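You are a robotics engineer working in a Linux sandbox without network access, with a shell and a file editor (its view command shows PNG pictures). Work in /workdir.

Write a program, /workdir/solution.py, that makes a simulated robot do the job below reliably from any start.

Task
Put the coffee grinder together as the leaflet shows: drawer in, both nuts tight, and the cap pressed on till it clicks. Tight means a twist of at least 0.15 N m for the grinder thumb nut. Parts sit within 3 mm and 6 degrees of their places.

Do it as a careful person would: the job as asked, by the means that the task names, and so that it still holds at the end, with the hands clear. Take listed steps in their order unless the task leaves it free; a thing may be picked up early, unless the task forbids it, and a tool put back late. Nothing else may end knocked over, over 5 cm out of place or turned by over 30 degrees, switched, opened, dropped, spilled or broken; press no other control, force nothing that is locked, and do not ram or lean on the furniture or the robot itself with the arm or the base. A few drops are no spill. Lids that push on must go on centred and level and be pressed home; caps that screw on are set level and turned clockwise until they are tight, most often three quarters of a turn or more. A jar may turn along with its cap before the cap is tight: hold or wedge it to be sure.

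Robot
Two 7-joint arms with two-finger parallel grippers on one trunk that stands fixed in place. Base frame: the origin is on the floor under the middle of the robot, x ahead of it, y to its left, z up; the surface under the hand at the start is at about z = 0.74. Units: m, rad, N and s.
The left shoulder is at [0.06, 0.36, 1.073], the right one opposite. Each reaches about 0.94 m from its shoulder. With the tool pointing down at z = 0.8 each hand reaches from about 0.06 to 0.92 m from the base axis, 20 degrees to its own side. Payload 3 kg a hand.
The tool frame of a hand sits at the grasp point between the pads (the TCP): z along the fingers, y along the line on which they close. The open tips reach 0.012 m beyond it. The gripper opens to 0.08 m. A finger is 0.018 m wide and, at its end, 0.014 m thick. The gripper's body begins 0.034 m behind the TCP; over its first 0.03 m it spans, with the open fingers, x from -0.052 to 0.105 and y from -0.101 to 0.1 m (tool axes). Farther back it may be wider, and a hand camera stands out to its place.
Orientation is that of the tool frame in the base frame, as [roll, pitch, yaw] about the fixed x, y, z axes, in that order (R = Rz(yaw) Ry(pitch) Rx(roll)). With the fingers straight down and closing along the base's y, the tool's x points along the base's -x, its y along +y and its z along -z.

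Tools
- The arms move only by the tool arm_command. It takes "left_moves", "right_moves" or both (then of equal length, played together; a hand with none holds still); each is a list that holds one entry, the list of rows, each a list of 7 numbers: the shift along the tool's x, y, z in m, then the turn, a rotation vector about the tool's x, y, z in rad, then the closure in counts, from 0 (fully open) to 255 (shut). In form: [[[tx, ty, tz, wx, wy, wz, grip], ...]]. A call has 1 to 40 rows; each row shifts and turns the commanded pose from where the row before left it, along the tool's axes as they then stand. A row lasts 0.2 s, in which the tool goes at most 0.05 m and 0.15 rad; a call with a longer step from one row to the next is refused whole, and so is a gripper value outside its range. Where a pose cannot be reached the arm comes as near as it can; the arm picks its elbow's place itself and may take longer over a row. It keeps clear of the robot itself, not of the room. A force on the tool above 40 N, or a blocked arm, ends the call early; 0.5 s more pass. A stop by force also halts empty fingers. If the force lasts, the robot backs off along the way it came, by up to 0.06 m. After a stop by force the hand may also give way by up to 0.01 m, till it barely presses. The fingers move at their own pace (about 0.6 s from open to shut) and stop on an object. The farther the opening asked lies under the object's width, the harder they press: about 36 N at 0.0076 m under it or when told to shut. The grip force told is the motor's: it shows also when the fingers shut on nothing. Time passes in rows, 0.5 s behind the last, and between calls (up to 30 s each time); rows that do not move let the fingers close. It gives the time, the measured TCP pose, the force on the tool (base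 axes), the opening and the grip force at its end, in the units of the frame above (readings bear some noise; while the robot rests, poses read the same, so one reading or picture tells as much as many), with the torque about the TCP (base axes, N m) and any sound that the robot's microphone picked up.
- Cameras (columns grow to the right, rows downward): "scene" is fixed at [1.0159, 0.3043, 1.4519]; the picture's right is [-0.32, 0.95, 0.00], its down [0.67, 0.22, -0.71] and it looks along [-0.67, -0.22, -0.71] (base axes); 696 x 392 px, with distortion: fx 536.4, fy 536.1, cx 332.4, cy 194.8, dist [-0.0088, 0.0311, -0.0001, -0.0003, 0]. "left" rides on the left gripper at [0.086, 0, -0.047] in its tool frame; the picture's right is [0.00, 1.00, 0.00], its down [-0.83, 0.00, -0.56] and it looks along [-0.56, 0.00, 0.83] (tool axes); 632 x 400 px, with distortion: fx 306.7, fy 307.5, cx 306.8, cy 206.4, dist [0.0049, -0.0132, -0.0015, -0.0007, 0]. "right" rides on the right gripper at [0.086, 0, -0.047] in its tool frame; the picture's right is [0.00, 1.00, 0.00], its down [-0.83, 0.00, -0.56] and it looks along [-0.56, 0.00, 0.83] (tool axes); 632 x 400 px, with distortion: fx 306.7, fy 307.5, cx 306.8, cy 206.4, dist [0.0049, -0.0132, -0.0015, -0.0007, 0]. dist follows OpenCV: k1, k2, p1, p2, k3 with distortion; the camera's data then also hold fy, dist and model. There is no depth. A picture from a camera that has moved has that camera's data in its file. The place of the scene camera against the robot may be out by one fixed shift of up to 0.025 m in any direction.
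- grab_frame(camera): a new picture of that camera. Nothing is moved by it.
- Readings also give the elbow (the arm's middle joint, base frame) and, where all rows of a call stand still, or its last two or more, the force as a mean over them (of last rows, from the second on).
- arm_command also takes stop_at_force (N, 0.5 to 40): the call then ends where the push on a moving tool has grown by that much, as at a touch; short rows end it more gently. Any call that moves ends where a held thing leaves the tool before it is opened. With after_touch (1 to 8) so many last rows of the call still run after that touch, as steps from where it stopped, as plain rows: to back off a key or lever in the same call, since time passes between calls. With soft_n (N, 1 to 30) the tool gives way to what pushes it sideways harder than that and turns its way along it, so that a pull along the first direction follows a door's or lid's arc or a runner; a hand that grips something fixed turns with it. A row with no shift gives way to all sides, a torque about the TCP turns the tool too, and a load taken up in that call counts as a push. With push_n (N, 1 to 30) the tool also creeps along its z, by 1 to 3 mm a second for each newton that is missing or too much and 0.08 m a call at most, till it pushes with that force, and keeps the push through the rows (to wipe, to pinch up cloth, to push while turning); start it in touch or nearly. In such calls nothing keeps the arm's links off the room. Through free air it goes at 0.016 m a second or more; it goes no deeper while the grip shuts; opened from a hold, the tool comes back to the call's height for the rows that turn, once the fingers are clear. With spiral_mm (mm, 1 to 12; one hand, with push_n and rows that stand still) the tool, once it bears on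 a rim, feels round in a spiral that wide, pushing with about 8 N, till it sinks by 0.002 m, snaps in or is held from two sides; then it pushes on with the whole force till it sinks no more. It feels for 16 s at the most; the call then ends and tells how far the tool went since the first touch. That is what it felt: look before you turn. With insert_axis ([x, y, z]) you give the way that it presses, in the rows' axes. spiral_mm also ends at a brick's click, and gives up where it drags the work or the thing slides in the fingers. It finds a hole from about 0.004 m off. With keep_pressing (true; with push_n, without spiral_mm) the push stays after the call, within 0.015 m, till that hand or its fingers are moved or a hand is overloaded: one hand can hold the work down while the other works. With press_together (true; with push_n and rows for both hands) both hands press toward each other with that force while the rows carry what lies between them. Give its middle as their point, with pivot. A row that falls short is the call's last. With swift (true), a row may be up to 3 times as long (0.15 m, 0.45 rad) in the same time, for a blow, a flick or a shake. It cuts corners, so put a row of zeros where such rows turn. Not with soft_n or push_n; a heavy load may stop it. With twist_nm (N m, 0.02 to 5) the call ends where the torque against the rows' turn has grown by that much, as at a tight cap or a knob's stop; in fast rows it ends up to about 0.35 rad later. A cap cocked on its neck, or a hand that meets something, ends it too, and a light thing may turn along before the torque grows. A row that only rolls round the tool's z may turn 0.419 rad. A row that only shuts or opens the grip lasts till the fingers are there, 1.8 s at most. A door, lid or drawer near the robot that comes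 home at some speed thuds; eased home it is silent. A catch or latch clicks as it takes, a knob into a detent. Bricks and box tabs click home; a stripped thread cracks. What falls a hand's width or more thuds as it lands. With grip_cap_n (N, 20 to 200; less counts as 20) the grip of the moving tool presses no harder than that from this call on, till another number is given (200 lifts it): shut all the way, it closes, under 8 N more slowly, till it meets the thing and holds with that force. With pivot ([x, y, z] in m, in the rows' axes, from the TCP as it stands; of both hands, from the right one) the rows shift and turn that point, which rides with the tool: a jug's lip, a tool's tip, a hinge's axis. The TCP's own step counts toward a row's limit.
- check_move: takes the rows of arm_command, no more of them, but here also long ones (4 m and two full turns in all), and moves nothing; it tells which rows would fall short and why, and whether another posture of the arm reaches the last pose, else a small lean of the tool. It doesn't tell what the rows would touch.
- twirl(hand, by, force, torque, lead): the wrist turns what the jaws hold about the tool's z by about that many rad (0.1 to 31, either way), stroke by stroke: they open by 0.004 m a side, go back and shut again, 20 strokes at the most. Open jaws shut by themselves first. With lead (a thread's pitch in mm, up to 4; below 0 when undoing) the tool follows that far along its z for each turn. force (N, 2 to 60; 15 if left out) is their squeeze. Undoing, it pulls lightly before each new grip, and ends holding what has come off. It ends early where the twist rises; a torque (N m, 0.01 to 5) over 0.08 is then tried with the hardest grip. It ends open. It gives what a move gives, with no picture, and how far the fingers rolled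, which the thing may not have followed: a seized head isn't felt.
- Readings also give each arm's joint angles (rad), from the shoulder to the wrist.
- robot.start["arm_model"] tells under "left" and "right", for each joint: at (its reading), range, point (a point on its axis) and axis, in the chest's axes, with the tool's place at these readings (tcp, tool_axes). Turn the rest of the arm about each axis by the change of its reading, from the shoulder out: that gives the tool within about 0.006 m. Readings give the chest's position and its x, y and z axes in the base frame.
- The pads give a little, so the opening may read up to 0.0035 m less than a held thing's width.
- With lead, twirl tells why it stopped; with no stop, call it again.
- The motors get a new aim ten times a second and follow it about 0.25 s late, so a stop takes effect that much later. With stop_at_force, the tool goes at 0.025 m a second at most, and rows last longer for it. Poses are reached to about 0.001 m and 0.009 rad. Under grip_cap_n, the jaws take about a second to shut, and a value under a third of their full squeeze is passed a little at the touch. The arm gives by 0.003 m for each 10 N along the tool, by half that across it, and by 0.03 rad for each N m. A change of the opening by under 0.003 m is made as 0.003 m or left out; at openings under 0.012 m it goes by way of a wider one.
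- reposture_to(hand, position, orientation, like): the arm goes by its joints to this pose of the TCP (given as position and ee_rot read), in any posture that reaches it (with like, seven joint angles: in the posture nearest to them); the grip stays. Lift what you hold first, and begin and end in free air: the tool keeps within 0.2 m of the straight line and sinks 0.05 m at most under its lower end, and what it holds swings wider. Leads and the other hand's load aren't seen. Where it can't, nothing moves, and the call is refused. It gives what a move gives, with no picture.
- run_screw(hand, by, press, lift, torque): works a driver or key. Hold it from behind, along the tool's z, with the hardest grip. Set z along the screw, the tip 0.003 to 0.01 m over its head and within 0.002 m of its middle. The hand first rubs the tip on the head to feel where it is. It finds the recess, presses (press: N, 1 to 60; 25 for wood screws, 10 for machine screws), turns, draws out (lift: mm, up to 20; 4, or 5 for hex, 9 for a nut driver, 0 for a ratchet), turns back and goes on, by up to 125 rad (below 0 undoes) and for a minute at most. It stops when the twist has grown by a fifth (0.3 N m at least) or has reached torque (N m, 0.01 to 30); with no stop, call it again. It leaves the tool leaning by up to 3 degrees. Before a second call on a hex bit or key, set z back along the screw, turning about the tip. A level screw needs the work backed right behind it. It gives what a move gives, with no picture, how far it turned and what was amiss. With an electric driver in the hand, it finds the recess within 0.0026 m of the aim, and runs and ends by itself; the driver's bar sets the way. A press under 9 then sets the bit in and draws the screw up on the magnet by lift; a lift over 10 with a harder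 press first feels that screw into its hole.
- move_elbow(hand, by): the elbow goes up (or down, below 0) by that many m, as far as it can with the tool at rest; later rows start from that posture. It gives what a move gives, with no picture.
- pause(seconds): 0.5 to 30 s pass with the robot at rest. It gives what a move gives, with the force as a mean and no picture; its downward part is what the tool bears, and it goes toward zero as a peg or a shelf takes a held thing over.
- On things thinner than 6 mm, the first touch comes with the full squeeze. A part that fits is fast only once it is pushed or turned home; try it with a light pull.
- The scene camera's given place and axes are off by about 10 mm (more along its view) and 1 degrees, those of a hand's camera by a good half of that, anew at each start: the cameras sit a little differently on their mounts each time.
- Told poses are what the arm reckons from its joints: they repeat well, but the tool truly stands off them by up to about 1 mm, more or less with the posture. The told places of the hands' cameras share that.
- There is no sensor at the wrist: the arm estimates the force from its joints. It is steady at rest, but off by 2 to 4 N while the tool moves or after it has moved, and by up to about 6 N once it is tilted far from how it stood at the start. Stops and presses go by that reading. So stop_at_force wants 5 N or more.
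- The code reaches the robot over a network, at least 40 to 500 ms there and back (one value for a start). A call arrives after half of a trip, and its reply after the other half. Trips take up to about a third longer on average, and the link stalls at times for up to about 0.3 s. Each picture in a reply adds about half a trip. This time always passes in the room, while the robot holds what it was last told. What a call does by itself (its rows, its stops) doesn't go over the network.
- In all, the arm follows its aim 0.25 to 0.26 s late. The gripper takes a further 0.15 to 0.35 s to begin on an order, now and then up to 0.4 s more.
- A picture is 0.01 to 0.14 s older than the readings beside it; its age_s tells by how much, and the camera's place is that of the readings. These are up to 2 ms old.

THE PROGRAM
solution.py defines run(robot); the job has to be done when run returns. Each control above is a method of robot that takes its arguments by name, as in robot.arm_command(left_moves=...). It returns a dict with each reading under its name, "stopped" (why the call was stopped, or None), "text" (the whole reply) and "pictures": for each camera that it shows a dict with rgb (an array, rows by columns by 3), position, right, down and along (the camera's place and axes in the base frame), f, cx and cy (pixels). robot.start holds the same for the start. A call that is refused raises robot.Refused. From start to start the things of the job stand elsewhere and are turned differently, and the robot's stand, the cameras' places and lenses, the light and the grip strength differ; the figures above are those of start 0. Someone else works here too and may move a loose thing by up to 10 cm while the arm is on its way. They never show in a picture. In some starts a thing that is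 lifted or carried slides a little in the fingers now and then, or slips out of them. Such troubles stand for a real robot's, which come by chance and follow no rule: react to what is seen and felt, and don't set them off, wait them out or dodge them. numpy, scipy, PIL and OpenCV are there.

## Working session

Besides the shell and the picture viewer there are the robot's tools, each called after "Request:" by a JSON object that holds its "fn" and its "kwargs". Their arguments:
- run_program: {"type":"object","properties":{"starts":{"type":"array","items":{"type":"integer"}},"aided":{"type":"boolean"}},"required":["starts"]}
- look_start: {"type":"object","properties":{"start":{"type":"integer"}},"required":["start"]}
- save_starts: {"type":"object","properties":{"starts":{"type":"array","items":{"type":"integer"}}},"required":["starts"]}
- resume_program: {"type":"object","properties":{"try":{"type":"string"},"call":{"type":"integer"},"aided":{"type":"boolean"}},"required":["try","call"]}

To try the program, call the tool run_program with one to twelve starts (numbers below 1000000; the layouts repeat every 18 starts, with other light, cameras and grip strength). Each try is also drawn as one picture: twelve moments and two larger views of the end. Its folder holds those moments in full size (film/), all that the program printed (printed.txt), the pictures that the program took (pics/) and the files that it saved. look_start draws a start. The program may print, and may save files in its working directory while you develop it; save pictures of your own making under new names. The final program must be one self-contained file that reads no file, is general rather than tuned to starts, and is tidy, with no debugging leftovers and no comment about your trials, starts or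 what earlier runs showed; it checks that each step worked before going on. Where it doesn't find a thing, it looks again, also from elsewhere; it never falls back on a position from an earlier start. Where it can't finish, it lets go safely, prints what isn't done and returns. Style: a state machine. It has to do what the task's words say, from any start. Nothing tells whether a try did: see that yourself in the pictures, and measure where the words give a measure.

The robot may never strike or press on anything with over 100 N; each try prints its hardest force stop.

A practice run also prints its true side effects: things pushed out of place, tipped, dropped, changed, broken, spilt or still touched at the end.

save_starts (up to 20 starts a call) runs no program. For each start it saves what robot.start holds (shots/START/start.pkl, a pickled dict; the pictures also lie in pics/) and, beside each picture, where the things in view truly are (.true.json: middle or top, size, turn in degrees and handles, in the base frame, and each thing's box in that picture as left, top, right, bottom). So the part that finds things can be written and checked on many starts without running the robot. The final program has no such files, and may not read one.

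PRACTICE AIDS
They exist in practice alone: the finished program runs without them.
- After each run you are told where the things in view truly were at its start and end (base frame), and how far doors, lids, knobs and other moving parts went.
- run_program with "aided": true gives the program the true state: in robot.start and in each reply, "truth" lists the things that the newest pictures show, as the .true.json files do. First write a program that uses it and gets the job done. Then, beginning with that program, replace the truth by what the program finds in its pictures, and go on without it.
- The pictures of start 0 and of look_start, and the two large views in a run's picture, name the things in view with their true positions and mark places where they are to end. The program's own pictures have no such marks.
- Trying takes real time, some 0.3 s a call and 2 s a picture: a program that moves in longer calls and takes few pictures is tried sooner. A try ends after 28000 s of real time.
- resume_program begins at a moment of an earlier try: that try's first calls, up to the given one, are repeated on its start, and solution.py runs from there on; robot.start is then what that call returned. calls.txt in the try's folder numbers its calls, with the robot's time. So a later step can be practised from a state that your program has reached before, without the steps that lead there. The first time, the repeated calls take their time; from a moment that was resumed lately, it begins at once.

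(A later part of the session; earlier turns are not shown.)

```bash
cd /workdir && sed -n 420,800p src/g_job.py
```

```text
        grasp = standing() @ plan.grasp
        clear = self.part.cloud[:, 2].max() + 0.02 - grasp[2, 3]
        self.go([raised(grasp, np.clip(clear, 0.02, HOVER - 0.01))])
        if self.feel(grasp, 5 * MM) > 2 * MM:
            raise Trouble(f'the fingers met something on the way to the {self.kind}')
        views.append(arm.look())
        if not scene.track(plan.name, views):
            raise Trouble(f'the {self.kind} is not between the fingers')
        miss = (inverse(arm.aim) @ standing() @ plan.grasp)[:3, 3]
        note('miss', miss)
        if norm(miss) > 1.5 * MM:
            self.feel(standing() @ plan.grasp)
        arm.set_gap(0)
        self.origin = standing()
        self.hold = inverse(arm.look().tool) @ self.origin
        self.hold[1, 3] = inverse(plan.grasp)[1, 3]
        self.check_hold()
        self.go(straight(arm.aim, raised(arm.aim, 0.02), 0.007))
        return self.delivery()

    def delivery(self):
        if self.goal is not None:
            return self.set_down
        return self.slide_in if self.kind == 'drawer' else self.insert

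    def set_down(self):
        """Stands the held thing on the table."""
        self.travel(self.tool_for(raised(self.goal, 0.03)))
        self.sight()
        if self.feel(self.tool_for(raised(self.goal, 0.004)), 5 * MM) > 8 * MM:
            raise Trouble(f'something is in the way of the {self.kind}')
        self.feel(self.tool_for(raised(self.goal, -0.001)), 2 * MM)
        self.let_go()
        part = self.part
        part.pose = self.goal @ self.plan.put_turn
        if part.pose[2, 2] < 0.9:       # it had fallen, and has been tipped back
            pose = part.pose @ part.shape.lie
            part.shape, part.pose = SHAPES[self.kind], level((*pose[:2, 3], TABLE), yaw_of(pose))
        self.go([raised(self.arm.aim, HOVER)])
        if not self.scene.find_near(self.plan.name, [self.arm.look()], 0.03):
            raise Trouble(f'the {self.kind} is not where it was set down')
        return self.survey if self.retries else self.choose

    def slide_in(self):
        """Slides the drawer into the case, as far as the fingers can hold it."""
        def drawer_at(out, lift=DRAWER_LIFT):
            return self.tool_for(self.seat() @ pose_of((0, -out, lift)))

        plate = place(self.scene.case.pose, PLATE_TOP * MM * UP)
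        self.travel(self.facing(plate, drawer_at(0, 0.16)))
        self.take_aim()
        self.travel(drawer_at(DRAWER_OUT, 0.03))
        if self.feel(drawer_at(DRAWER_OUT), 5 * MM) > 2 * MM:
            raise Trouble('the drawer met something before the case')
        self.sight()
        self.feel(drawer_at(DRAWER_OUT - 3 * MM))
        if self.feel(drawer_at(drawer_stop(self.plan.grasp))) > 3 * MM:
            self.feel(drawer_at(DRAWER_OUT))
            raise Trouble('the drawer does not go into the case')
        self.let_go()
        self.on_seat = True
        self.go([raised(self.arm.aim, HOVER)])
        return self.push_drawer

    def push_drawer(self):
        """Pushes the drawer home by its knob, with shut fingers."""
        seat = self.seat()
        out = -place(inverse(seat), self.part.position)[1]
        cost, arm, push = plan_push(seat, out, self.scene.relief('drawer'), self.by_readiness())
        if not np.isfinite(cost):
            raise Trouble('there is no room to push the drawer')

        def fingers_at(out, height=0.0):
            return seat @ pose_of((0, -out, height)) @ push

        self.use(arm)
        arm.ask_gap(0)
        self.travel(fingers_at(out + PUSH_ROOM, HOVER))
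        if self.feel(fingers_at(out + PUSH_ROOM), 5 * MM) > 5 * MM:
            raise Trouble('the fingers met something before the drawer')
        self.feel(fingers_at(4 * MM))
        self.feel(fingers_at(-2 * MM), 1 * MM, 5)
        self.go([fingers_at(0.015), fingers_at(0.015, HOVER)])
        arm.set_gap(FULL_GAP)
        return self.check

    def insert(self):
        """Lowers the held part over or into each of its guides, and on to its seat."""
        step, scene = self.step, self.scene

        def part_at(height):
            return self.tool_for(raised(self.seat(guide), (height - step.seat[2]) * MM))

        mouth, guide = step.mouths[0]
        self.arm.heard = ''
        tallest = max(scene.things[name].cloud[:, 2].max() for name in ['case', *self.done])
        self.travel(part_at(max(mouth + 30, (tallest - TABLE) / MM + 12)))
        self.take_aim(guide)
        end = step.seat[2] + self.plan.drop / MM
        for mouth, guide in step.mouths:
            if self.height() < mouth - 3:
                continue
            if self.feel(part_at(mouth + 5), 5 * MM) > 2 * MM:
                raise Trouble(f'the {self.kind} met something above its seat')
            self.take_aim('case' if guide == 'spindle' else guide)
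            self.feel(part_at(mouth + 1.5), 2 * MM)
            self.enter(part_at(max(mouth - 6, end)), mouth, guide)
        if self.kind not in ('nut', 'cap'):
            self.feel(raised(self.arm.aim, (end - self.height()) * MM))
            if self.height() > end + 2:
                raise Trouble(f'the {self.kind} sticks above its seat')
        if self.kind == 'bridge':   # its play is taken up against the crank's pull on the spindle
            self.feel(shifted(self.arm.aim, -3 * MM * scene.case.pose[:3, 0]), 1 * MM)
        self.check_hold()
        self.let_go(6.5)
        self.on_seat = True
        if self.kind == 'nut':
            self.slack, self.idle_twists = THREAD, []
            return self.run_down
        if self.rise(0.03) > 0.01:
            raise Trouble(f'the fingers do not come clear of the {self.kind}')
        return self.press_cap if self.kind == 'cap' else self.check

    def press_cap(self):
        """Presses the cap home with shut fingers, listening for its click."""
        arm, relief = self.arm, self.scene.relief()
        top = place(self.part.pose, 16 * MM * UP) + 12 * MM * UP
        tools = np.array([tool_pose(top, heading) for heading in np.radians(np.arange(0, 360, 15))])
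        tool = tools[(arm_costs(arm, tools, relief) + hand_costs(
            raised(tools, 2 * MM), (0,), relief, relief)).argmin()]
        self.travel(raised(tool, 0.02))
        arm.set_gap(0)
        self.feel(raised(tool, -4 * MM), 2 * MM)
        self.feel(raised(arm.aim, -0.024), 1.5 * MM, CAP_PRESS)
        self.fast = 'snap' in arm.heard or 'click' in arm.heard
        note('pressed', self.fast, arm.heard)
        self.go([raised(arm.tool, 0.03)])
        arm.set_gap(GRIPS['cap'].opening(14))
        return self.check

    def wrist_round(self):
        """Tool poses on the seated nut, in clockwise order, through which the wrist can roll."""
        arm, point = self.arm, place(self.seat(), 16 * MM * UP)
        bearing = arm.polar(tool_pose(point))[0]
        rolls = np.arange(*arm.limits[6] + [0.4, -0.4], TWIST_STEP)[::-arm.side]
        tools = np.array([tool_pose(point, bearing + arm.side * roll) for roll in rolls])
        relief = self.scene.relief('case', self.plan.name, *self.done)
        costs = arm_costs(arm, tools, relief) + hand_costs(tools, (0.04,), relief, relief)
        runs = np.flatnonzero(np.diff(np.r_[0, np.isfinite(costs), 0])).reshape(-1, 2)
        if not len(runs) or np.diff(runs).max() < 3:
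            raise Trouble('there is no room to turn the nut')
        return tools[slice(*runs[np.diff(runs).argmax()])]

    def regrip(self, tool, gap):
        """Lets go of the nut and rolls back to this pose; the next move takes it at this gap."""
        arm = self.arm
        arm.ask_gap(GRIPS['nut'].opening(6.5))
        if norm(arm.tool[:3, 3] - tool[:3, 3]) > 6 * MM:
            self.travel(raised(tool, 0.03))
            if self.feel(tool) > 2 * MM:
                raise Trouble('the fingers met something on the way to the nut')
        else:
            self.unhindered(arm.roll(arm.side * (arm.polar(arm.aim)[2] - arm.polar(tool)[2])))
        self.idle_twists.append(arm.read('moment')[2])
        arm.aim = arm.tool
        self.go([tool])
        arm.ask_gap(gap)

    def run_down(self):
        """Spins the nut down its stud in long strokes, with a grip that slips before it harms."""
        arm, tools = self.arm, self.wrist_round()
        count = int(np.ceil(2 * np.pi * self.slack / PITCH / (TWIST_STEP * (len(tools) - 1))))
        advance = self.slack / max(count, 1)
        for _ in range(count):
            self.regrip(raised(tools[0], self.slack), GRIPS['nut'].opening(-3))
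            self.unhindered(arm.roll(2 * np.pi * advance / PITCH, 0.7 * advance))
            self.check_hold()
            self.slack -= advance
            self.idle_twists.append(arm.read('moment')[2])
            note('stroke', arm.tool[:3, 3] * 1e3, arm.read('wrist_force'), arm.read('moment') * 100, arm.read('grip_force'))
        return self.tighten

    def case_turned(self):
        """How far the case has gone round clockwise with the nut since it was last seen."""
        scene, stud, views = self.scene, self.seat(), [self.arm.look()]
        fits = []
        for turn in np.arange(4) * TWIST_STEP / 3:
            pose = stud @ level((0, 0, 0), -turn) @ inverse(self.step.pose)
            score, pose = scene.fit('case', views, pose, STANDING, (2.5, 1.5, 0.8))
            fits.append((score - 0.3 * turn, pose))
        score, pose = best_of(fits)
        turn = wrap(yaw_of(stud) - yaw_of(pose)) if score > CONVINCING else 0
        if turn > np.radians(2):
            scene.move('case', pose)
        return turn

    def tighten(self):
        """Twists the nut with the hardest grip, a little at a time and with the case in view, till
        the wrist feels it bear, it takes the case along, or the knurl forces the jaws apart."""
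        arm, tools = self.arm, self.wrist_round()
        count = min(TWISTS, len(tools) - 1)
        cameras = carried(tools, CAMERA[None])[count // 2:count // 2 - count, 0]
        start = tools[norm(cameras - self.scene.case.position).argmax()]
        twists, corners = [], 0
        while not self.fast and len(twists) < 4 * TWISTS:
            if len(twists) % count == 0:
                self.regrip(start, 0)
            gap = arm.gap
            self.unhindered(arm.roll(TWIST_STEP))
            self.check_hold()
            twists.append(arm.read('moment')[2] - np.mean(self.idle_twists))
            corners += arm.gap > gap + CORNER
            turned = self.case_turned()
            self.fast = (sum(twists[-TWISTS:]) > TWISTS * TIGHT or turned > np.radians(2)
                         or corners >= 3)
            note('twist', round(twists[-1], 2), round(np.degrees(turned), 1), corners, round(arm.gap * 1e3, 1), arm.read('grip_force'))
        arm.ask_gap(GRIPS['nut'].opening(14))
        self.go([arm.aim])
        self.rise(0.03)
        return self.check

    def check(self):
        """Makes sure by sight that this step's part sits where it belongs."""
        scene, step, views = self.scene, self.step, [self.arm.look()]
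        if not (self.find_on_seat(views) and self.seated()):
            views += self.look_at(place(self.seat(), self.part.shape.middle), 0.24)
            if not self.find_on_seat(views):
                self.on_seat = False
                scene.strays.add(step.name)
                raise Trouble('it is not at its seat')
        unproven = self.kind in ('nut', 'cap') and not self.fast
        if not self.seated() or unproven and self.mishaps.count(NOT_HOME) < 2:
            return self.setback(NOT_HOME, self.amend)
        if unproven:
            print(f'{step.name}: it sits at its seat, but gave no sign of being fast')
        self.part.pose = scene.case.pose @ step.resting
        scene.fitted.append(step.name)
        self.mishaps, self.on_seat = [], False
        for arm in self.arms:
            arm.shunned.clear()
        return self.choose

    def amend(self):
        """Goes at a part again that is at its seat but not home."""
        above = self.part.position[2] - self.seat()[2, 3]
        self.slack, self.fast = np.clip(above - PITCH, max(self.slack, 0), THREAD), False
        ways = {'drawer': self.push_drawer, 'nut': self.run_down, 'cap': self.press_cap}
        return ways.get(self.kind, self.choose)

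    def cap_offset(self):
        """Measures by sight how far the cap is from the case's axis, in the case's frame."""
        scene = self.scene
        views = self.look_at(scene.things['cap'].middle, 0.22)
        self.track_case(views)
        score, pose = best_of([scene.fit('cap', views, start, ON_SPINDLE, (2.5, 1.5, 0.8))
                               for start in poses_beside(scene.case.pose @ CAP.pose, 1.5 * MM)])
        if score < CONVINCING:
            raise Trouble('the cap is not seen on the spindle')
        note('check', 'cap offset', score, inverse(scene.case.pose @ CAP.pose) @ pose)
        return place(inverse(scene.case.pose), pose[:3, 3]) * [1, 1, 0]

    def centre_spindle(self):
        """Nudges the cap toward the case's axis, if the spindle leans far within its play."""
        scene, off = self.scene, self.cap_offset()
        for _ in range(3):
            if norm(off) < 2 * MM:
                break
            seat = CAP.pose @ level((0, 0, 0), np.arctan2(off[1], off[0]) - np.pi / 2)
            grasp = self.hover_over('cap', CAP_SIDES, seat)
            if grasp is None:
                break
            self.track_case([self.arm.look()])
            tool = scene.case.pose @ pose_of(off) @ grasp
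            self.arm.set_gap(CAP_SIDES.opening(12))
            if self.feel(tool, 5 * MM) > 2 * MM:
                raise Trouble('the fingers met something on the way to the cap')
            way = -scene.case.pose[:3, :3] @ unit(off)
            reach = (self.arm.gap - CAP_SIDES.width * MM) / 2 + norm(off) + NUDGE
            self.feel(shifted(tool, reach * way), 1.5 * MM)
            self.go(straight(self.arm.aim, shifted(tool, norm(off) * way), 1.5 * MM))
            self.rise(0.03)
            off = self.cap_offset()
        if norm(off) > 3 * MM:
            print(f"Not done: the cap sits {norm(off) / MM:.1f} mm off the case's axis.")
        return self.point_crank

    def crank_turn(self):
        """Measures by sight how far the crank is turned from where the leaflet has it."""
        scene, views, fits = self.scene, [self.arm.look()], []
        self.track_case(views)
        for turn in np.radians(np.arange(-20, 21, 5)):
            pose = scene.case.pose @ level((0, 0, 0), turn) @ CRANK.resting
            fits.append(scene.fit('crank', views, pose, ON_SEAT, (4, 2.5, 1.5, 0.8)))
        score, pose = best_of(fits)
        if score < CONVINCING:
            raise Trouble('the crank is not seen on the spindle')
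        note('check', 'crank turn', score, inverse(scene.case.pose @ CRANK.resting) @ pose)
        return yaw_of(inverse(scene.case.pose) @ pose)

    def point_crank(self):
        """Makes the crank point as in the leaflet, by closing the fingers on its knob's place."""
        grasp = self.hover_over('crank', KNOB, CRANK.resting)
        if grasp is None:
            print('The parts are fitted, but the turn of the crank could not be checked.')
            return self.finish
        arm = self.arm
        for _ in range(3):
            turn = abs(self.crank_turn())
            if turn < np.radians(2):
                return self.finish
            arm.set_gap(KNOB.opening(10 + 140 * turn))
            if self.feel(self.scene.case.pose @ grasp, 5 * MM) > 2 * MM:
                raise Trouble("the fingers met something on the way to the crank's knob")
            for room in spread(10 + 140 * turn, 0.5, 4.5)[1:]:
                arm.set_gap(KNOB.opening(room))
            arm.set_gap(KNOB.opening(10))
            self.rise(HOVER)
        raise Trouble('the crank does not point as in the leaflet')

    def get_clear(self):
        """Lifts the hand straight up, with the part if it is still held and comes along."""
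        if self.hold is not None and not self.holds_part():
            self.let_go(14)
            self.on_seat = self.goal is None and norm((self.part.pose - self.seat())[:2, 3]) < 0.04
            self.scene.strays.add(self.plan.name)
        elif self.hold is None and self.on_seat and self.holds_part():
            self.arm.set_gap(self.plan.grip.opening(8))
        if self.rise(0.05) > 0.02 and self.hold is not None:
            self.let_go()
            self.on_seat = self.goal is None
            self.rise(0.05)

    def recover(self):
        """Gets clear after a mishap and looks again before going on."""
        self.arm.shunned.append(self.arm.tool)
        self.get_clear()
        if self.hold is None and not self.on_seat:
            return self.survey
        if self.goal is not None:
            self.goal, self.plan.put_turn, self.retries = self.origin, np.eye(4), 1
            return self.set_down
        before = self.scene.case.pose
        found = self.scene.find_near('case', self.look_at(self.scene.case.middle, 0.33), 0.11)
        if self.hold is None:
            self.on_seat = found
            return self.check if found else self.survey
        self.retries += 1
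        if not found or self.retries > 2 or norm(self.scene.case.position - before[:3, 3]) > 0.01:
            self.goal, self.plan.put_turn = self.origin, np.eye(4)
        return self.delivery()

    def give_up(self):
        """Puts back what is held, takes the hands clear and tells what is left undone."""
        left = [step.name for step in STEPS[len(self.done):]] or ['the turn of the crank']
        print('Not done:', ', '.join(left))
        with contextlib.suppress(*FAULTS):
            self.get_clear()
            if self.hold is not None:
                self.goal, self.plan.put_turn = self.origin, np.eye(4)
                self.set_down()
        if self.hold is not None:
            with contextlib.suppress(*FAULTS):
                self.feel(raised(self.arm.aim, TABLE - self.arm.aim[2, 3]), 5 * MM)
                self.let_go()
        return self.finish

    def finish(self):
        with contextlib.suppress(*FAULTS):
            self.park()


def run(robot):
    Job(robot).run()
```

```bash
cd /workdir && cat src/d_arm.py; cat lg; cat x_log.py
```

```text
# ---------------------------------------------------------------------------------------------
# The arms
# ---------------------------------------------------------------------------------------------

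FULL_GAP = 0.08
BERTH = 0.3         # m that a hand keeps from the other arm's shoulder, unless it is low down
STRETCHED = 0.6     # rad of the elbow
FINGERS_DOWN = pose_of(turn=(0, np.pi, 0))


def tool_pose(position, heading=0.0, tilt=0.0):
    """Fingers down, turned about the vertical, then tilted so that the camera's side rises."""
    return level(position, heading) @ FINGERS_DOWN @ pose_of(turn=(0, tilt, 0))


def heading_of(tool):
    return np.arctan2(-tool[..., 0, 1], tool[..., 1, 1])


def straight(start, goal, step=0.045, turn_step=0.13):
    """Poses along the straight way from start (left out) to goal."""
    turn = turn_of(inverse(start) @ goal)
    shift = goal[:3, 3] - start[:3, 3]
    count = int(np.ceil(max(norm(shift) / step, norm(turn) / turn_step, 1e-6)))
    return [shifted(start, share * shift) @ pose_of(turn=share * turn)
            for share in np.arange(1, count + 1) / count]


def steps_through(poses):
    """Steps, each short enough for one row, that lead from the first pose through the others."""
    stages = poses[:1]
    for pose in poses[1:]:
        stages += straight(stages[-1], pose, 0.049, 0.148)
    return [inverse(a) @ b for a, b in zip(stages, stages[1:])]


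class Arm:
    """One arm: its kinematics, the pose last asked of it, its fingers and its camera."""

    def __init__(self, robot, name):
        self.robot, self.name = robot, name
        self.side = 1 if name == 'left' else -1
        self.reading = robot.start
        model = robot.start['arm_model'][name]
        chest = pose_of(robot.start['chest position'])
        chest[:3, :3] = np.transpose(robot.start['chest axes'])
        self.home, self.limits = np.array(model['at']), np.array(model['range'])
        self.pivots = place(chest, np.array(model['point']))
        self.axes = unit(np.array(model['axis']) @ chest[:3, :3].T)
        self.twists = np.zeros((7, 4, 4))
        self.twists[:, :3, :3] = np.cross(np.eye(3), self.axes[:, None])
        self.twists[:, :3, 3] = np.cross(self.pivots, self.axes)
        self.home_tool = chest @ pose_of(
            model['tcp'], Rotation.from_matrix(np.transpose(model['tool_axes'])).as_rotvec())
        self.shoulder = self.pivots[0]
        self.neighbour = self.shoulder[:2] * [1, -1]
        self.shunned = []       # tool poses at which something went wrong
        self.eye = Eye()
        self.aim = self.tool
        self.closure = 0
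        self.heard = ''

    def read(self, quantity):
        return np.array(self.reading[f'{self.name}_{quantity}'], float)

    @property
    def tool(self):
        turn = Rotation.from_euler('xyz', self.read('ee_rot')).as_rotvec()
        return pose_of(self.read('position'), turn)

    @property
    def gap(self):
        return float(self.read('finger_gap'))

    def forward(self, joints):
        """Tool poses, joint pivots and joint axes for rows of joint angles."""
        angles = (joints - self.home).T[..., None, None]
        twists = self.twists[:, None]
        links = np.eye(4) + np.sin(angles) * twists + (1 - np.cos(angles)) * (twists @ twists)
        chain = np.stack(list(itertools.accumulate(links, np.matmul)), 1)
        pivots = (chain[..., :3, :3] @ self.pivots[..., None])[..., 0] + chain[..., :3, 3]
        axes = (chain[..., :3, :3] @ self.axes[..., None])[..., 0]
        return chain[:, -1] @ self.home_tool, pivots, axes

    def polar(self, tools):
        """Bearing and distance of the wrist from the shoulder, and the wrist's roll."""
        wrist = tools[..., :2, 3] - 0.2 * tools[..., :2, 2] - self.shoulder[:2]
        bearing = np.arctan2(wrist[..., 1], wrist[..., 0])
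        roll, middle = self.side * (heading_of(tools) - bearing), self.limits[6].mean()
        return bearing, norm(wrist), middle + wrap(roll - middle)

    def solve(self, tools):
        """Elbow-up joint angles for tool poses, and their room to the joints' limits."""
        bearing, _, roll = self.polar(tools)
        joints = np.tile([0, 0, 0, 2.0, 0, 1.1, 0], (len(tools), 1))
        joints[:, 0], joints[:, 6] = -self.side * bearing, roll
        for _ in range(22):
            reached, pivots, axes = self.forward(joints)
            turn = Rotation.from_matrix(tools[:, :3, :3] @ reached[:, :3, :3].transpose(0, 2, 1))
            error = np.c_[tools[:, :3, 3] - reached[:, :3, 3], 0.3 * turn.as_rotvec()]
            if norm(error).max() < 0.5 * MM:
                break
            slopes = np.dstack([np.cross(axes, reached[:, None, :3, 3] - pivots), 0.3 * axes])
            step = error * np.minimum(1, 0.06 / np.maximum(norm(error), 1e-9))[:, None]
            square = slopes.transpose(0, 2, 1) @ slopes + 2e-4 * np.eye(6)
            joints += (slopes @ np.linalg.solve(square, step[..., None]))[..., 0]
        room = np.minimum(joints - self.limits[:, 0], self.limits[:, 1] - joints).min(1)
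        room = np.minimum(room, joints[:, 3] - STRETCHED)
        return joints, np.where(norm(error) < MM, room, -1)

    def porches(self, tools):
        """The tool poses; those beside the other arm's base are drawn up and away from it."""
        ahead, aside = (tools[:, :2, 3] - self.neighbour).T
        cramped = np.hypot(ahead, aside) < BERTH
        tools = tools.copy()
        tools[cramped, 1, 3] = self.neighbour[1] + self.side * np.sqrt(BERTH**2 - ahead[cramped]**2)
        tools[cramped, 2, 3] = np.maximum(tools[cramped, 2, 3], TABLE + 0.22)
        return tools

    def swing(self, start, goal):
        """Poses from start to goal on an arc about the shoulder, rolling the way the wrist can."""
        ends = np.array([start, goal])
        bearing, distance, roll = self.polar(ends)
        headings = bearing + self.side * roll
        leans = [level((0, 0, 0), -heading) @ end for heading, end in zip(headings, ends)]
        lean = turn_of(inverse(leans[0]) @ leans[1])
        length = norm(goal[:3, 3] - start[:3, 3]) + 0.2 * norm(lean) + 0.05 * np.ptp(bearing)
        turning = np.hypot(np.diff(headings)[0], norm(lean))
        poses = []
        for share in spread(0, 1, 1 / max(length / 0.04, turning / 0.13, 1))[1:]:
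            mix = np.array([1 - share, share])
            pose = level((0, 0, 0), mix @ headings) @ leans[0] @ pose_of(turn=share * lean)
            out = mix @ distance * np.array([np.cos(mix @ bearing), np.sin(mix @ bearing)])
            pose[:3, 3] = [*(self.shoulder[:2] + out + 0.2 * pose[:2, 2]), mix @ ends[:, 2, 3]]
            poses.append(pose)
        return poses

    def within_reach(self, tools, floors):
        """The tool poses; those that would stretch the arm sink toward their floors."""
        tools = tools.copy()
        while True:
            high = (self.solve(tools)[0][:, 3] < STRETCHED) & (tools[:, 2, 3] > floors)
            if not high.any():
                return tools
            tools[high, 2, 3] = np.maximum(tools[high, 2, 3] - 0.015, floors[high])

    def call(self, control, **options):
        """Works one of the robot's controls. Returns why it was stopped, or None."""
        try:
            self.reading = getattr(self.robot, control)(**options)
        except self.robot.Refused as refusal:
            raise Trouble(f'{control} was refused: {refusal}') from None
        self.heard += str(self.reading.get('heard') or '')
        return self.reading['stopped']

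    def command(self, steps, **options):
        rows = [[*map(float, s[:3, 3]), *map(float, turn_of(s)), self.closure] for s in steps]
        stopped = self.call('arm_command', **{self.name + '_moves': [rows]}, **options)
        self.aim = functools.reduce(np.matmul, steps, self.aim)
        return stopped

    def play(self, steps, **options):
        """Moves the tool by these steps, each in its own axes. Returns why it stopped, or None."""
        for first in range(0, len(steps), 40):
            stopped = self.command(steps[first:first + 40], **options)
            off = inverse(self.aim) @ self.tool
            if stopped:
                self.aim = self.tool
                return stopped
            if norm(off[:3, 3]) > 0.012 or norm(turn_of(off)) > 0.12:
                self.command(steps_through([self.aim, self.tool])[:40])     # takes the order back
                self.aim = self.tool
                return 'the arm fell short'
        return None

    def follow(self, poses, **options):
        """Takes the tool through these poses. Returns why it was stopped, or None."""
        return self.play(steps_through([self.aim, *poses]), **options)

    def roll(self, angle, advance=0.0):
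        """Sets the fingers as asked, then rolls the tool about its z while it advances along it."""
        count = int(abs(angle) / 0.4) + 1
        step = pose_of((0, 0, advance / count), (0, 0, angle / count))
        return self.play([np.eye(4)] + [step] * count)

    def raise_elbow(self):
        """Brings the elbow back on top, where the plans take it to be, if it has wandered."""
        _, (pivots,), _ = self.forward(self.read('joint angles')[None])
        aside = (pivots[3] - self.shoulder) @ unit(np.cross(UP, pivots[4] - self.shoulder))
        if abs(aside) > 0.035:
            with contextlib.suppress(Trouble):
                self.call('move_elbow', hand=self.name, by=0.15)
            note('elbow', round(aside, 3), self.read('joint angles'), (self.tool[:3, 3] - self.aim[:3, 3]) * 1e3, self.reading['t'])

    def square_shoulder(self):
        """Turns the shoulder to face ahead, which leaves most room before it; the tool stays."""
        like = self.read('joint angles')
        like[[0, 2]] = 0, like[0] + like[2]
        with contextlib.suppress(Trouble):
            self.call('reposture_to', hand=self.name, position=self.read('position').tolist(),
                      orientation=self.read('ee_rot').tolist(), like=like.tolist())
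        note('squared', self.read('joint angles'))
        self.aim = self.tool

    def ask_gap(self, gap):
        """Sets the opening that the next move takes the fingers to."""
        self.closure = int(np.clip(round(255 * (1 - gap / FULL_GAP)), 0, 255))

    def set_gap(self, gap, **options):
        self.ask_gap(gap)
        self.follow([self.aim], **options)

    def look(self):
        """Takes a picture; later moves are reckoned from the pose that it tells."""
        picture = self.robot.grab_frame(camera=self.name)['pictures'][self.name]
        view = View(self.eye, picture, self.tool, self.gap)
        self.aim = view.tool
        return view
#!/bin/bash
# compact log: one line per (call, name) for fits
python3 - "$@" <<'P'
import sys,re
L=open(f'/workdir/runs/{sys.argv[1]}/log.txt').read().splitlines(); lo=int(sys.argv[2]) if len(sys.argv)>2 else 0; hi=int(sys.argv[3]) if len(sys.argv)>3 else 10**6; out=[];last=None
for l in L:
    m=re.match(r'(\d+) ',l); c=int(m.group(1)) if m else lo
    l=re.sub(r'hardest press of base, trunk or arm so far: \d+ N|stops so far: \d+','',l)
    if not lo<=c<=hi or ' search ' in l or l.rstrip().endswith('text:'): continue
    l=re.sub(r' +',' ',l).replace('[ ','[').replace(' ]',']').replace('-0. ','0 ').replace('0. ','0 ').replace('true-mine ','')
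    m=re.match(r'(\d+) fit (\D+\d?) (\d\.\d\d)',l)
    if m and last and last[0]==m.group(1,2):
        if float(m.group(3))>last[1]: out[-1]=l; last=(last[0],float(m.group(3)))
        continue
    last=(m.group(1,2),float(m.group(3))) if m else None; out.append(l)
print('\n'.join(x[:190] for x in out))
P
import pickle, time, traceback, os
np.set_printoptions(precision=1, suppress=True, linewidth=170)
_IMS = []; _NOTES = []; _JOB = [None]; _PACKED = {}
def _pack(v):
    if v not in _PACKED: _PACKED[v] = dict({k: x for k, x in vars(v).items() if k not in ('image', 'rgb', 'features', 'eye', 'foreground')}, png=cv2.imencode('.png', v.rgb)[1], correction=v.eye.correction, white=v.eye.white, gap=2 * (v.foreground[0].shape.solids[3].low[1] + .0015))
    return _PACKED[v]
def _six(T): return str(np.r_[T[:3, 3] * 1e3, np.degrees(turn_of(T))])
def _crop(v, b, tag):
    P, _ = b.shape.edges(place(inverse(b.pose), v.pose[:3, 3])); P = place(b.pose, P); uv = v.project(P[v.sees(P, [b])])
    if len(uv) < 3: return
    lo = np.clip(uv.min(0) - 15, 0, None).astype(int); hi = np.minimum(uv.max(0) + 15, v.size).astype(int); sc = min(3, 310 / (hi - lo)[0], 230 / (hi - lo)[1])
    im = cv2.resize(v.rgb[lo[1]:hi[1], lo[0]:hi[0], ::-1], None, fx=sc, fy=sc, interpolation=cv2.INTER_CUBIC); im = (255 * (im / 255.) ** 0.7).astype(np.uint8)
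    for u in (uv - lo + .5) * sc - .5: cv2.circle(im, tuple(np.round(u * 16).astype(int)), 10, (255, 0, 255), -1, cv2.LINE_AA, 4)
    out = np.zeros((232, 312, 3), np.uint8); out[:im.shape[0], :im.shape[1]] = im; cv2.putText(out, tag, (2, 226), 0, .45, (0, 255, 255), 1); _IMS.append(out)
_LOG = open('log.txt', 'w'); _CALLS = []; _T0 = time.time()
def _p(*a):
    print(len(_CALLS), *a, file=_LOG, flush=True)
_SEEN = set(); _TRUTH = [None]
_TN = {'case': 'grinder case', 'drawer': 'grounds drawer', 'ring': 'grinding ring', 'spindle': 'grinder spindle', 'hopper': 'brass hopper', 'bridge': 'green bridge', 'spacer': 'black spacer', 'crank': 'grinder crank', 'nut': 'grinder thumb nut', 'cap': 'red dome cap', 'block': 'spindle block'}
def _true(name, b):
    T = _TRUTH[0]
    if not T: return ''
    T = [t for t in (T['things'] if isinstance(T, dict) else T) if t['name'] == _TN[kind_of(name)]]
    if not T: return '| unseen'
    t = min(T, key=lambda t: norm(t['centre'] - b.middle))
    return '| true-mine %s tilt %s' % ((t['centre'] - b.middle) * 1e3, t.get('tilt')) + (' dyaw %.1f' % np.degrees(wrap(np.radians(t['yaw']) - yaw_of(b.pose))) if b.shape.period else '')
def note(what, *a):
    try: _note(what, *a)
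    except Exception: traceback.print_exc(file=_LOG)
def _note(what, *a):
    if what in ('search', 'fit', 'held'):
        if what == 'search' and a[3] < .3: return
        _p(' ', what, a[0] + ('~%d' % FALLEN.index(a[1].shape) if a[1].shape in FALLEN else ''), '%.2f' % a[3], _six(a[4]) if what == 'held' else _six(a[1].pose), _true(a[0], a[1]) if what != 'search' else '')
        if what != 'search': _NOTES.append(dict(call=len(_CALLS), what=what, name=a[0], lie=FALLEN.index(a[1].shape) if a[1].shape in FALLEN else None, pose=a[1].pose.copy(), score=a[3], views=[_pack(v) for v in a[2]], things={n: b.pose.copy() for n, b in _JOB[0].scene.things.items()}))
        if what != 'search' and (len(_CALLS), a[0]) not in _SEEN: _SEEN.add((len(_CALLS), a[0])); _crop(a[2][-1], a[1], '%d %s %s %.2f' % (len(_CALLS), what, a[0], a[3]))
    elif what == 'state':
        j = _JOB[0] = a[1]; _p('==', a[0], j.plan.name if j.plan else '', 't', j.arm.reading['t'] if j.arm else 0, 'real', round(time.time() - _T0))
        if a[0] == 'pick': p = j.plan; _p('  plan', p.arm.name, 'tilt %.0f tip %.0f drop %.0f cost %.1f' % (np.degrees(np.arcsin(p.grasp[2, 0])), np.degrees(np.arccos(min(1, p.put_turn[2, 2]))), p.drop * 1e3, p.cost), '' if j.goal is None else _six(j.goal))
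        if SNAP and j.scene and a[0] in ('pick', 'insert', 'tighten', 'run_down', 'press_cap', 'slide_in', 'push_drawer', 'choose', 'recover', 'check', 'set_down', 'point_crank', 'centre_spindle'): _snap(j, a[0])
    elif what == 'feel': _p('  feel short %.1f' % (a[0] * 1e3), 'STOP' if a[1] else '', a[2].read('wrist_force'), 'gap %.1f' % (a[2].gap * 1e3), 'z %.1f' % (a[2].tool[2, 3] * 1e3 - 740))
    elif what == 'check': _p('  CHECK', a[0], a[1], _six(a[2]))
    elif what == 'miss': _p('  miss', a[0] * 1e3)
    elif what == 'fault':
        if not isinstance(a[0], Trouble): _p('FAULT', traceback.format_exc())
    elif what in ('foresee', 'place'): pass
    else: _p(' ', what, *a)
SNAP = True
def _snap(j, state):
    sc = j.scene
    d = dict(state=state, things={n: b.pose for n, b in sc.things.items()}, leaflet=sc.leaflet.pose, fitted=sc.fitted, strays=sc.strays, lies={n: FALLEN.index(b.shape) for n, b in sc.things.items() if b.shape in FALLEN}, ground=cv2.imencode('.png', ((sc.ground.heights - TABLE) * 1e4).astype(np.uint16))[1], table=cv2.imencode('.png', sc.table)[1],
             arms=[dict(aim=a.aim, closure=a.closure, eye=vars(a.eye)) for a in j.arms], arm=j.arms.index(j.arm),
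             plan=j.plan and dict(vars(j.plan), arm=j.arms.index(j.plan.arm), grip=vars(j.plan.grip)), model=_MODEL,
             rest={k: v for k, v in vars(j).items() if k not in ('arms', 'arm', 'scene', 'step', 'plan', 'state')}); d['rest']['mishaps'] = [str(m) for m in j.mishaps]
    os.makedirs('snaps', exist_ok=True); pickle.dump(d, open('snaps/%03d_%s.pkl' % (len(_CALLS), state), 'wb'))
class _Robot:
    def __init__(s, r): s._r = r; s.start = r.start; s.Refused = r.Refused
    def __getattr__(s, n):
        def f(**k):
            r = getattr(s._r, n)(**k); _CALLS.append((n, k, {a: b for a, b in r.items() if a != 'pictures'}))
            _TRUTH[0] = r.get('truth') or _TRUTH[0]
            extra = [l for l in r['text'].splitlines() if not l.startswith(('t:', 'left', 'right', 'chest', 'truth'))]
            extra = [e for e in extra if 'changed by as much as was asked' not in e and not e.startswith('stops so far')]
            if n != 'grab_frame' and extra: _p('    text:', *[e[:260] for e in extra])
            return r
        return f
_run = run
def print(*a, file=None, **k):
    import builtins
    builtins.print(*a, file=file, **k)
    if file is None: _p('!!!!', *a)
RESUME = None
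def run(robot):
    global _MODEL
    robot = _Robot(robot)
    try:
        if RESUME is None:
            _MODEL = robot.start['arm_model']; _run(robot)
        else:
            d = pickle.loads(RESUME); _MODEL = d['model']; robot.start = dict(robot.start, arm_model=_MODEL); j = Job(robot); _CALLS.extend([None] * RESUME_AT)
            sc = j.scene = Scene.__new__(Scene); sc.things = {n: Body(SHAPES[kind_of(n)], p) for n, p in d['things'].items()}; sc.fitted = d['fitted']; sc.strays = d.get('strays', set())
            for n, i in d.get('lies', {}).items(): sc.things[n].shape = FALLEN[i]
            sc.leaflet = Body(Shape([Box(None, both(210), (-1, 0), (0, 306))], 2 * np.pi), d['leaflet']); sc.table = cv2.imdecode(d['table'], -1); sc.ground = Relief((TABLE + cv2.imdecode(d['ground'], -1) / 1e4).astype(np.float32))
            for a, x in zip(j.arms, d['arms']): a.aim, a.closure, a.eye = x['aim'], x['closure'], Eye(**x['eye'])
            j.arm = j.arms[d['arm']]; j.plan = d['plan'] and Plan(**dict(d['plan'], arm=j.arms[d['plan']['arm']], grip=Grip(**d['plan']['grip']))); vars(j).update(d['rest'])
            j.state = getattr(j, d['state']); j.run()
    except Exception:
        traceback.print_exc(); traceback.print_exc(file=_LOG)
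    finally:
        _p('END real', round(time.time() - _T0)); _LOG.close(); pickle.dump(_CALLS, open('calls.pkl', 'wb')); pickle.dump(_NOTES, open('notes.pkl', 'wb'))
        for k in range(0, len(_IMS), 30):
            I = _IMS[k:k + 30]; I += [I[0] * 0] * (-len(I) % 6); cv2.imwrite('fits%d.png' % (k // 30), np.vstack([np.hstack(I[i:i + 6]) for i in range(0, len(I), 6)]))
```

```bash
cd /workdir && ./lg 033_start110 118 175 | cut -c1-170
```

```text
119 == insert hopper t 240.1 real 1075
121 held hopper 0.93 [-0.5 0 0.7 0 -0.4 0.] | [0.6 -0.2 -0.7] tilt 0
121 fit case 0.73 [515.1 -10.1 740.2 0 0 176.2] | [0 -0.9 -0.7] tilt 0 dyaw -0.2
121 fit ring 0.93 [516.1 -10.9 800.1 0.5 0.7 176.2] | [-0.1 -0.1 -0.2] tilt 0
122 feel short 0.2 [2.3 -0.3 0.4] gap 72.5 z 128.4
123 held hopper 0.87 [-0.1 0 0.1 0 0.2 -0.] | [0.5 -0.4 -0.5] tilt 0
123 fit case 0.83 [515. -10.2 740.2 0 0 176.2] | [0.1 -0.8 -0.7] tilt 0 dyaw -0.2
123 fit ring 0.76 [515.5 -10.9 800.1 0 0.5 176.2] | [0.5 -0.2 -0.1] tilt 0
124 feel short -0.2 [1.7 0.4 -0.6] gap 72.5 z 124.3
125 feel short 0.3 [1.7 0.1 -0.9] gap 72.5 z 117.1
125 entered 78.2028620995877
126 feel short -0.3 [1.2 0.3 -0.8] gap 72.5 z 114.6
128 feel short -0.6 [1.8 0.2 -2.5] gap 79.9 z 145.3
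128 == check hopper t 255.0 real 1120
129 fit case 0.82 [515.2 -10.2 740.2 0 0 176.2] | [-0.1 -0.8 -0.7] tilt 0 dyaw -0.2
129 fit hopper 0.91 [515.8 -10.6 812.2 2.3 -0.5 176.1] | [0.8 -0.2 -0.2] tilt 0
129 CHECK hopper [-0.6 0.4 0 -0.3 -1.5 -0.]
129 CHECK hopper [-0.6 0.4 0 -0.3 -1.5 -0.]
129 == choose hopper t 255.0 real 1121
129 == pick bridge t 255.0 real 1122
129 plan right tilt 17 tip 0 drop 8 cost 6.1 
131 fit bridge 0.83 [368.7 -48.2 752.5 0 0 171.2] | [0.3 -1.8 -0.5] tilt 0 dyaw -0.2
131 shift [0.3 1.5 0.5]
133 feel short -0.6 [0.8 0.1 1.] gap 33.7 z 26.1
134 fit bridge 0.72 [368.8 -48.6 752.5 0 0 171.] | [0.2 -1.4 -0.5] tilt 0 dyaw -0.0
134 miss [0.4 0.7 0.4]
137 == insert bridge t 264.2 real 1145
139 held bridge 0.73 [-0.1 -0.3 0 0 -0.1 -0.1] | [0.1 -0.4 0.2] tilt 3 dyaw -0.3
139 fit case 0.64 [515.3 -10.4 740.2 0 0 176.2] | [-0.1 -0.6 -0.7] tilt 0 dyaw -0.2
139 fit spindle 0.81 [515.6 -11.5 800.2 0.3 -0.5 176.2] | [0.2 -0.2 -0.2] tilt 0
140 feel short 0.4 [1. -1.1 -0.3] gap 20.0 z 183.5
141 held bridge 0.75 [0 0 0.1 0 -0.1 -0.] | [-0.3 -0.1 0.4] tilt 3 dyaw 0.7
141 fit case 0.76 [515.5 -9.9 740.1 0 0 176.2] | [-0.4 -1.1 -0.6] tilt 0 dyaw -0.2
142 feel short -0.6 [1.5 -1.4 -0.3] gap 20.0 z 178.9
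143 feel short 1.1 [1.8 -0.6 0.2] gap 20.0 z 172.5
143 entered 158.48398174120913
144 feel short -0.6 [2.1 -0.8 0.] gap 20.0 z 149.9
145 held bridge 0.71 [0 0 0 0 -0.1 -0.1] | [0.2 0.1 0.1] tilt 5 dyaw 0.3
145 fit case 0.68 [515.6 -10.5 740.1 0 0 176.3] | [-0.5 -0.5 -0.6] tilt 0 dyaw -0.3
146 feel short 1.0 [2.2 -0.9 3.4] gap 19.2 z 147.5
147 feel short 7.4 STOP [2.4 -0.9 1.4] gap 19.2 z 147.4
147 entered 133.56364242029227
148 feel short 8.5 STOP [1.9 -0.6 0.3] gap 19.2 z 147.3
148 entered 133.44249327246604
149 text: the right tool went since the first touch: [-0.0007, -0.0002, -0.0093] stopped in row 2 (right hand): it sank and bears again, or is held from two sides; the co
149 grope 124.77885247948738
150 held bridge 0.48 [0.1 -0.4 -0.3 0 -0.5 -0.1] | [0.1 0.2 -1.5] tilt 12 dyaw 0.2
150 fit case 0.70 [515.7 -10.2 740.1 0 0 176.4] | [-0.6 -0.8 -0.6] tilt 0 dyaw -0.4
151 feel short 4.4 STOP [2.3 -0.3 1.1] gap 19.2 z 138.0
151 !!!! bridge: the bridge sticks above its seat
151 == recover bridge t 294.4 real 1288
152 feel short -0.8 [1.4 -0.9 -2.3] gap 19.2 z 188.8
156 fit case 0.73 [515.1 -10.3 740.3 0 0 176.3] | [0.1 -0.7 -0.8] tilt 0 dyaw -0.3
156 == insert bridge t 306.9 real 1350
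158 held bridge 0.63 [0.1 0.7 -2.2 4.3 -1.1 -0.4] | [-0.5 1.2 -0.2] tilt 14 dyaw 1.3
158 fit case 0.62 [515.4 -10.6 740.3 0 0 176.2] | [-0.3 -0.4 -0.8] tilt 0 dyaw -0.2
158 fit spindle 0.28 [515.6 -11.5 800.3 0.1 -0.3 176.2] | [-4.7 -13.4 14.7] tilt 21
159 feel short 0.2 [1. -1.3 0.] gap 19.2 z 185.4
160 held bridge 0.61 [0 0 0.1 0 0 0.] | [-0.1 0.7 -0.4] tilt 10 dyaw 0.7
160 fit case 0.69 [515.2 -10 740.3 0 0 176.3] | [0 -1. -0.8] tilt 0 dyaw -0.3
161 feel short -0.8 [1.8 -0.4 0.6] gap 19.2 z 181.0
162 feel short 0.9 [0.7 -1.1 -0.3] gap 19.2 z 174.4
162 entered 158.29225711004278
163 feel short 0.1 [1.5 -1. 0.3] gap 19.2 z 152.5
164 held bridge 0.70 [0 0.5 0.1 3.9 0 0.1] | [0.1 0 0.1] tilt 10 dyaw 0.6
164 fit case 0.60 [515.6 -10.2 740.3 0 0 176.4] | [-0.5 -0.8 -0.8] tilt 0 dyaw -0.4
165 feel short -0.7 [0.3 -1.6 -0.3] gap 19.2 z 147.8
166 feel short 0.9 [0.8 -4.1 -0.3] gap 19.2 z 141.2
166 entered 124.87590932202541
167 feel short -0.4 [0.2 -1.9 1.6] gap 19.2 z 135.9
168 feel short 1.4 [-4.9 -3.3 2.7] gap 19.2 z 135.6
170 feel short -0.8 [1.7 -1.7 -2.5] gap 26.3 z 166.4
170 == check bridge t 331.3 real 1455
171 fit case 0.66 [515.6 -10 740.2 0 0 176.5] | [0.5 0 -0.7] tilt 0 dyaw -0.5
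171 fit bridge 0.71 [515.5 -9.5 854.2 1.6 -0.6 176.2] | [0.4 -0.5 -2.2] tilt 0 dyaw 179.8
171 CHECK bridge [0.2 -0.5 2. -0.3 -1. -0.2]
171 CHECK bridge [0.2 -0.5 2. -0.3 -1. -0.2]
171 == choose bridge t 331.3 real 1457
171 == pick nut 1 t 331.3 real 1457
171 plan right tilt -0 tip 0 drop 0 cost 0.5 
173 fit nut 1 0.83 [375.2 20.3 740 0 0 -17.] | [0.8 -0.3 -0.] tilt 0
173 shift [-0.1 0.3 0.]
175 feel short 0.3 [0.6 0 0.6] gap 37.4 z 17.1
```

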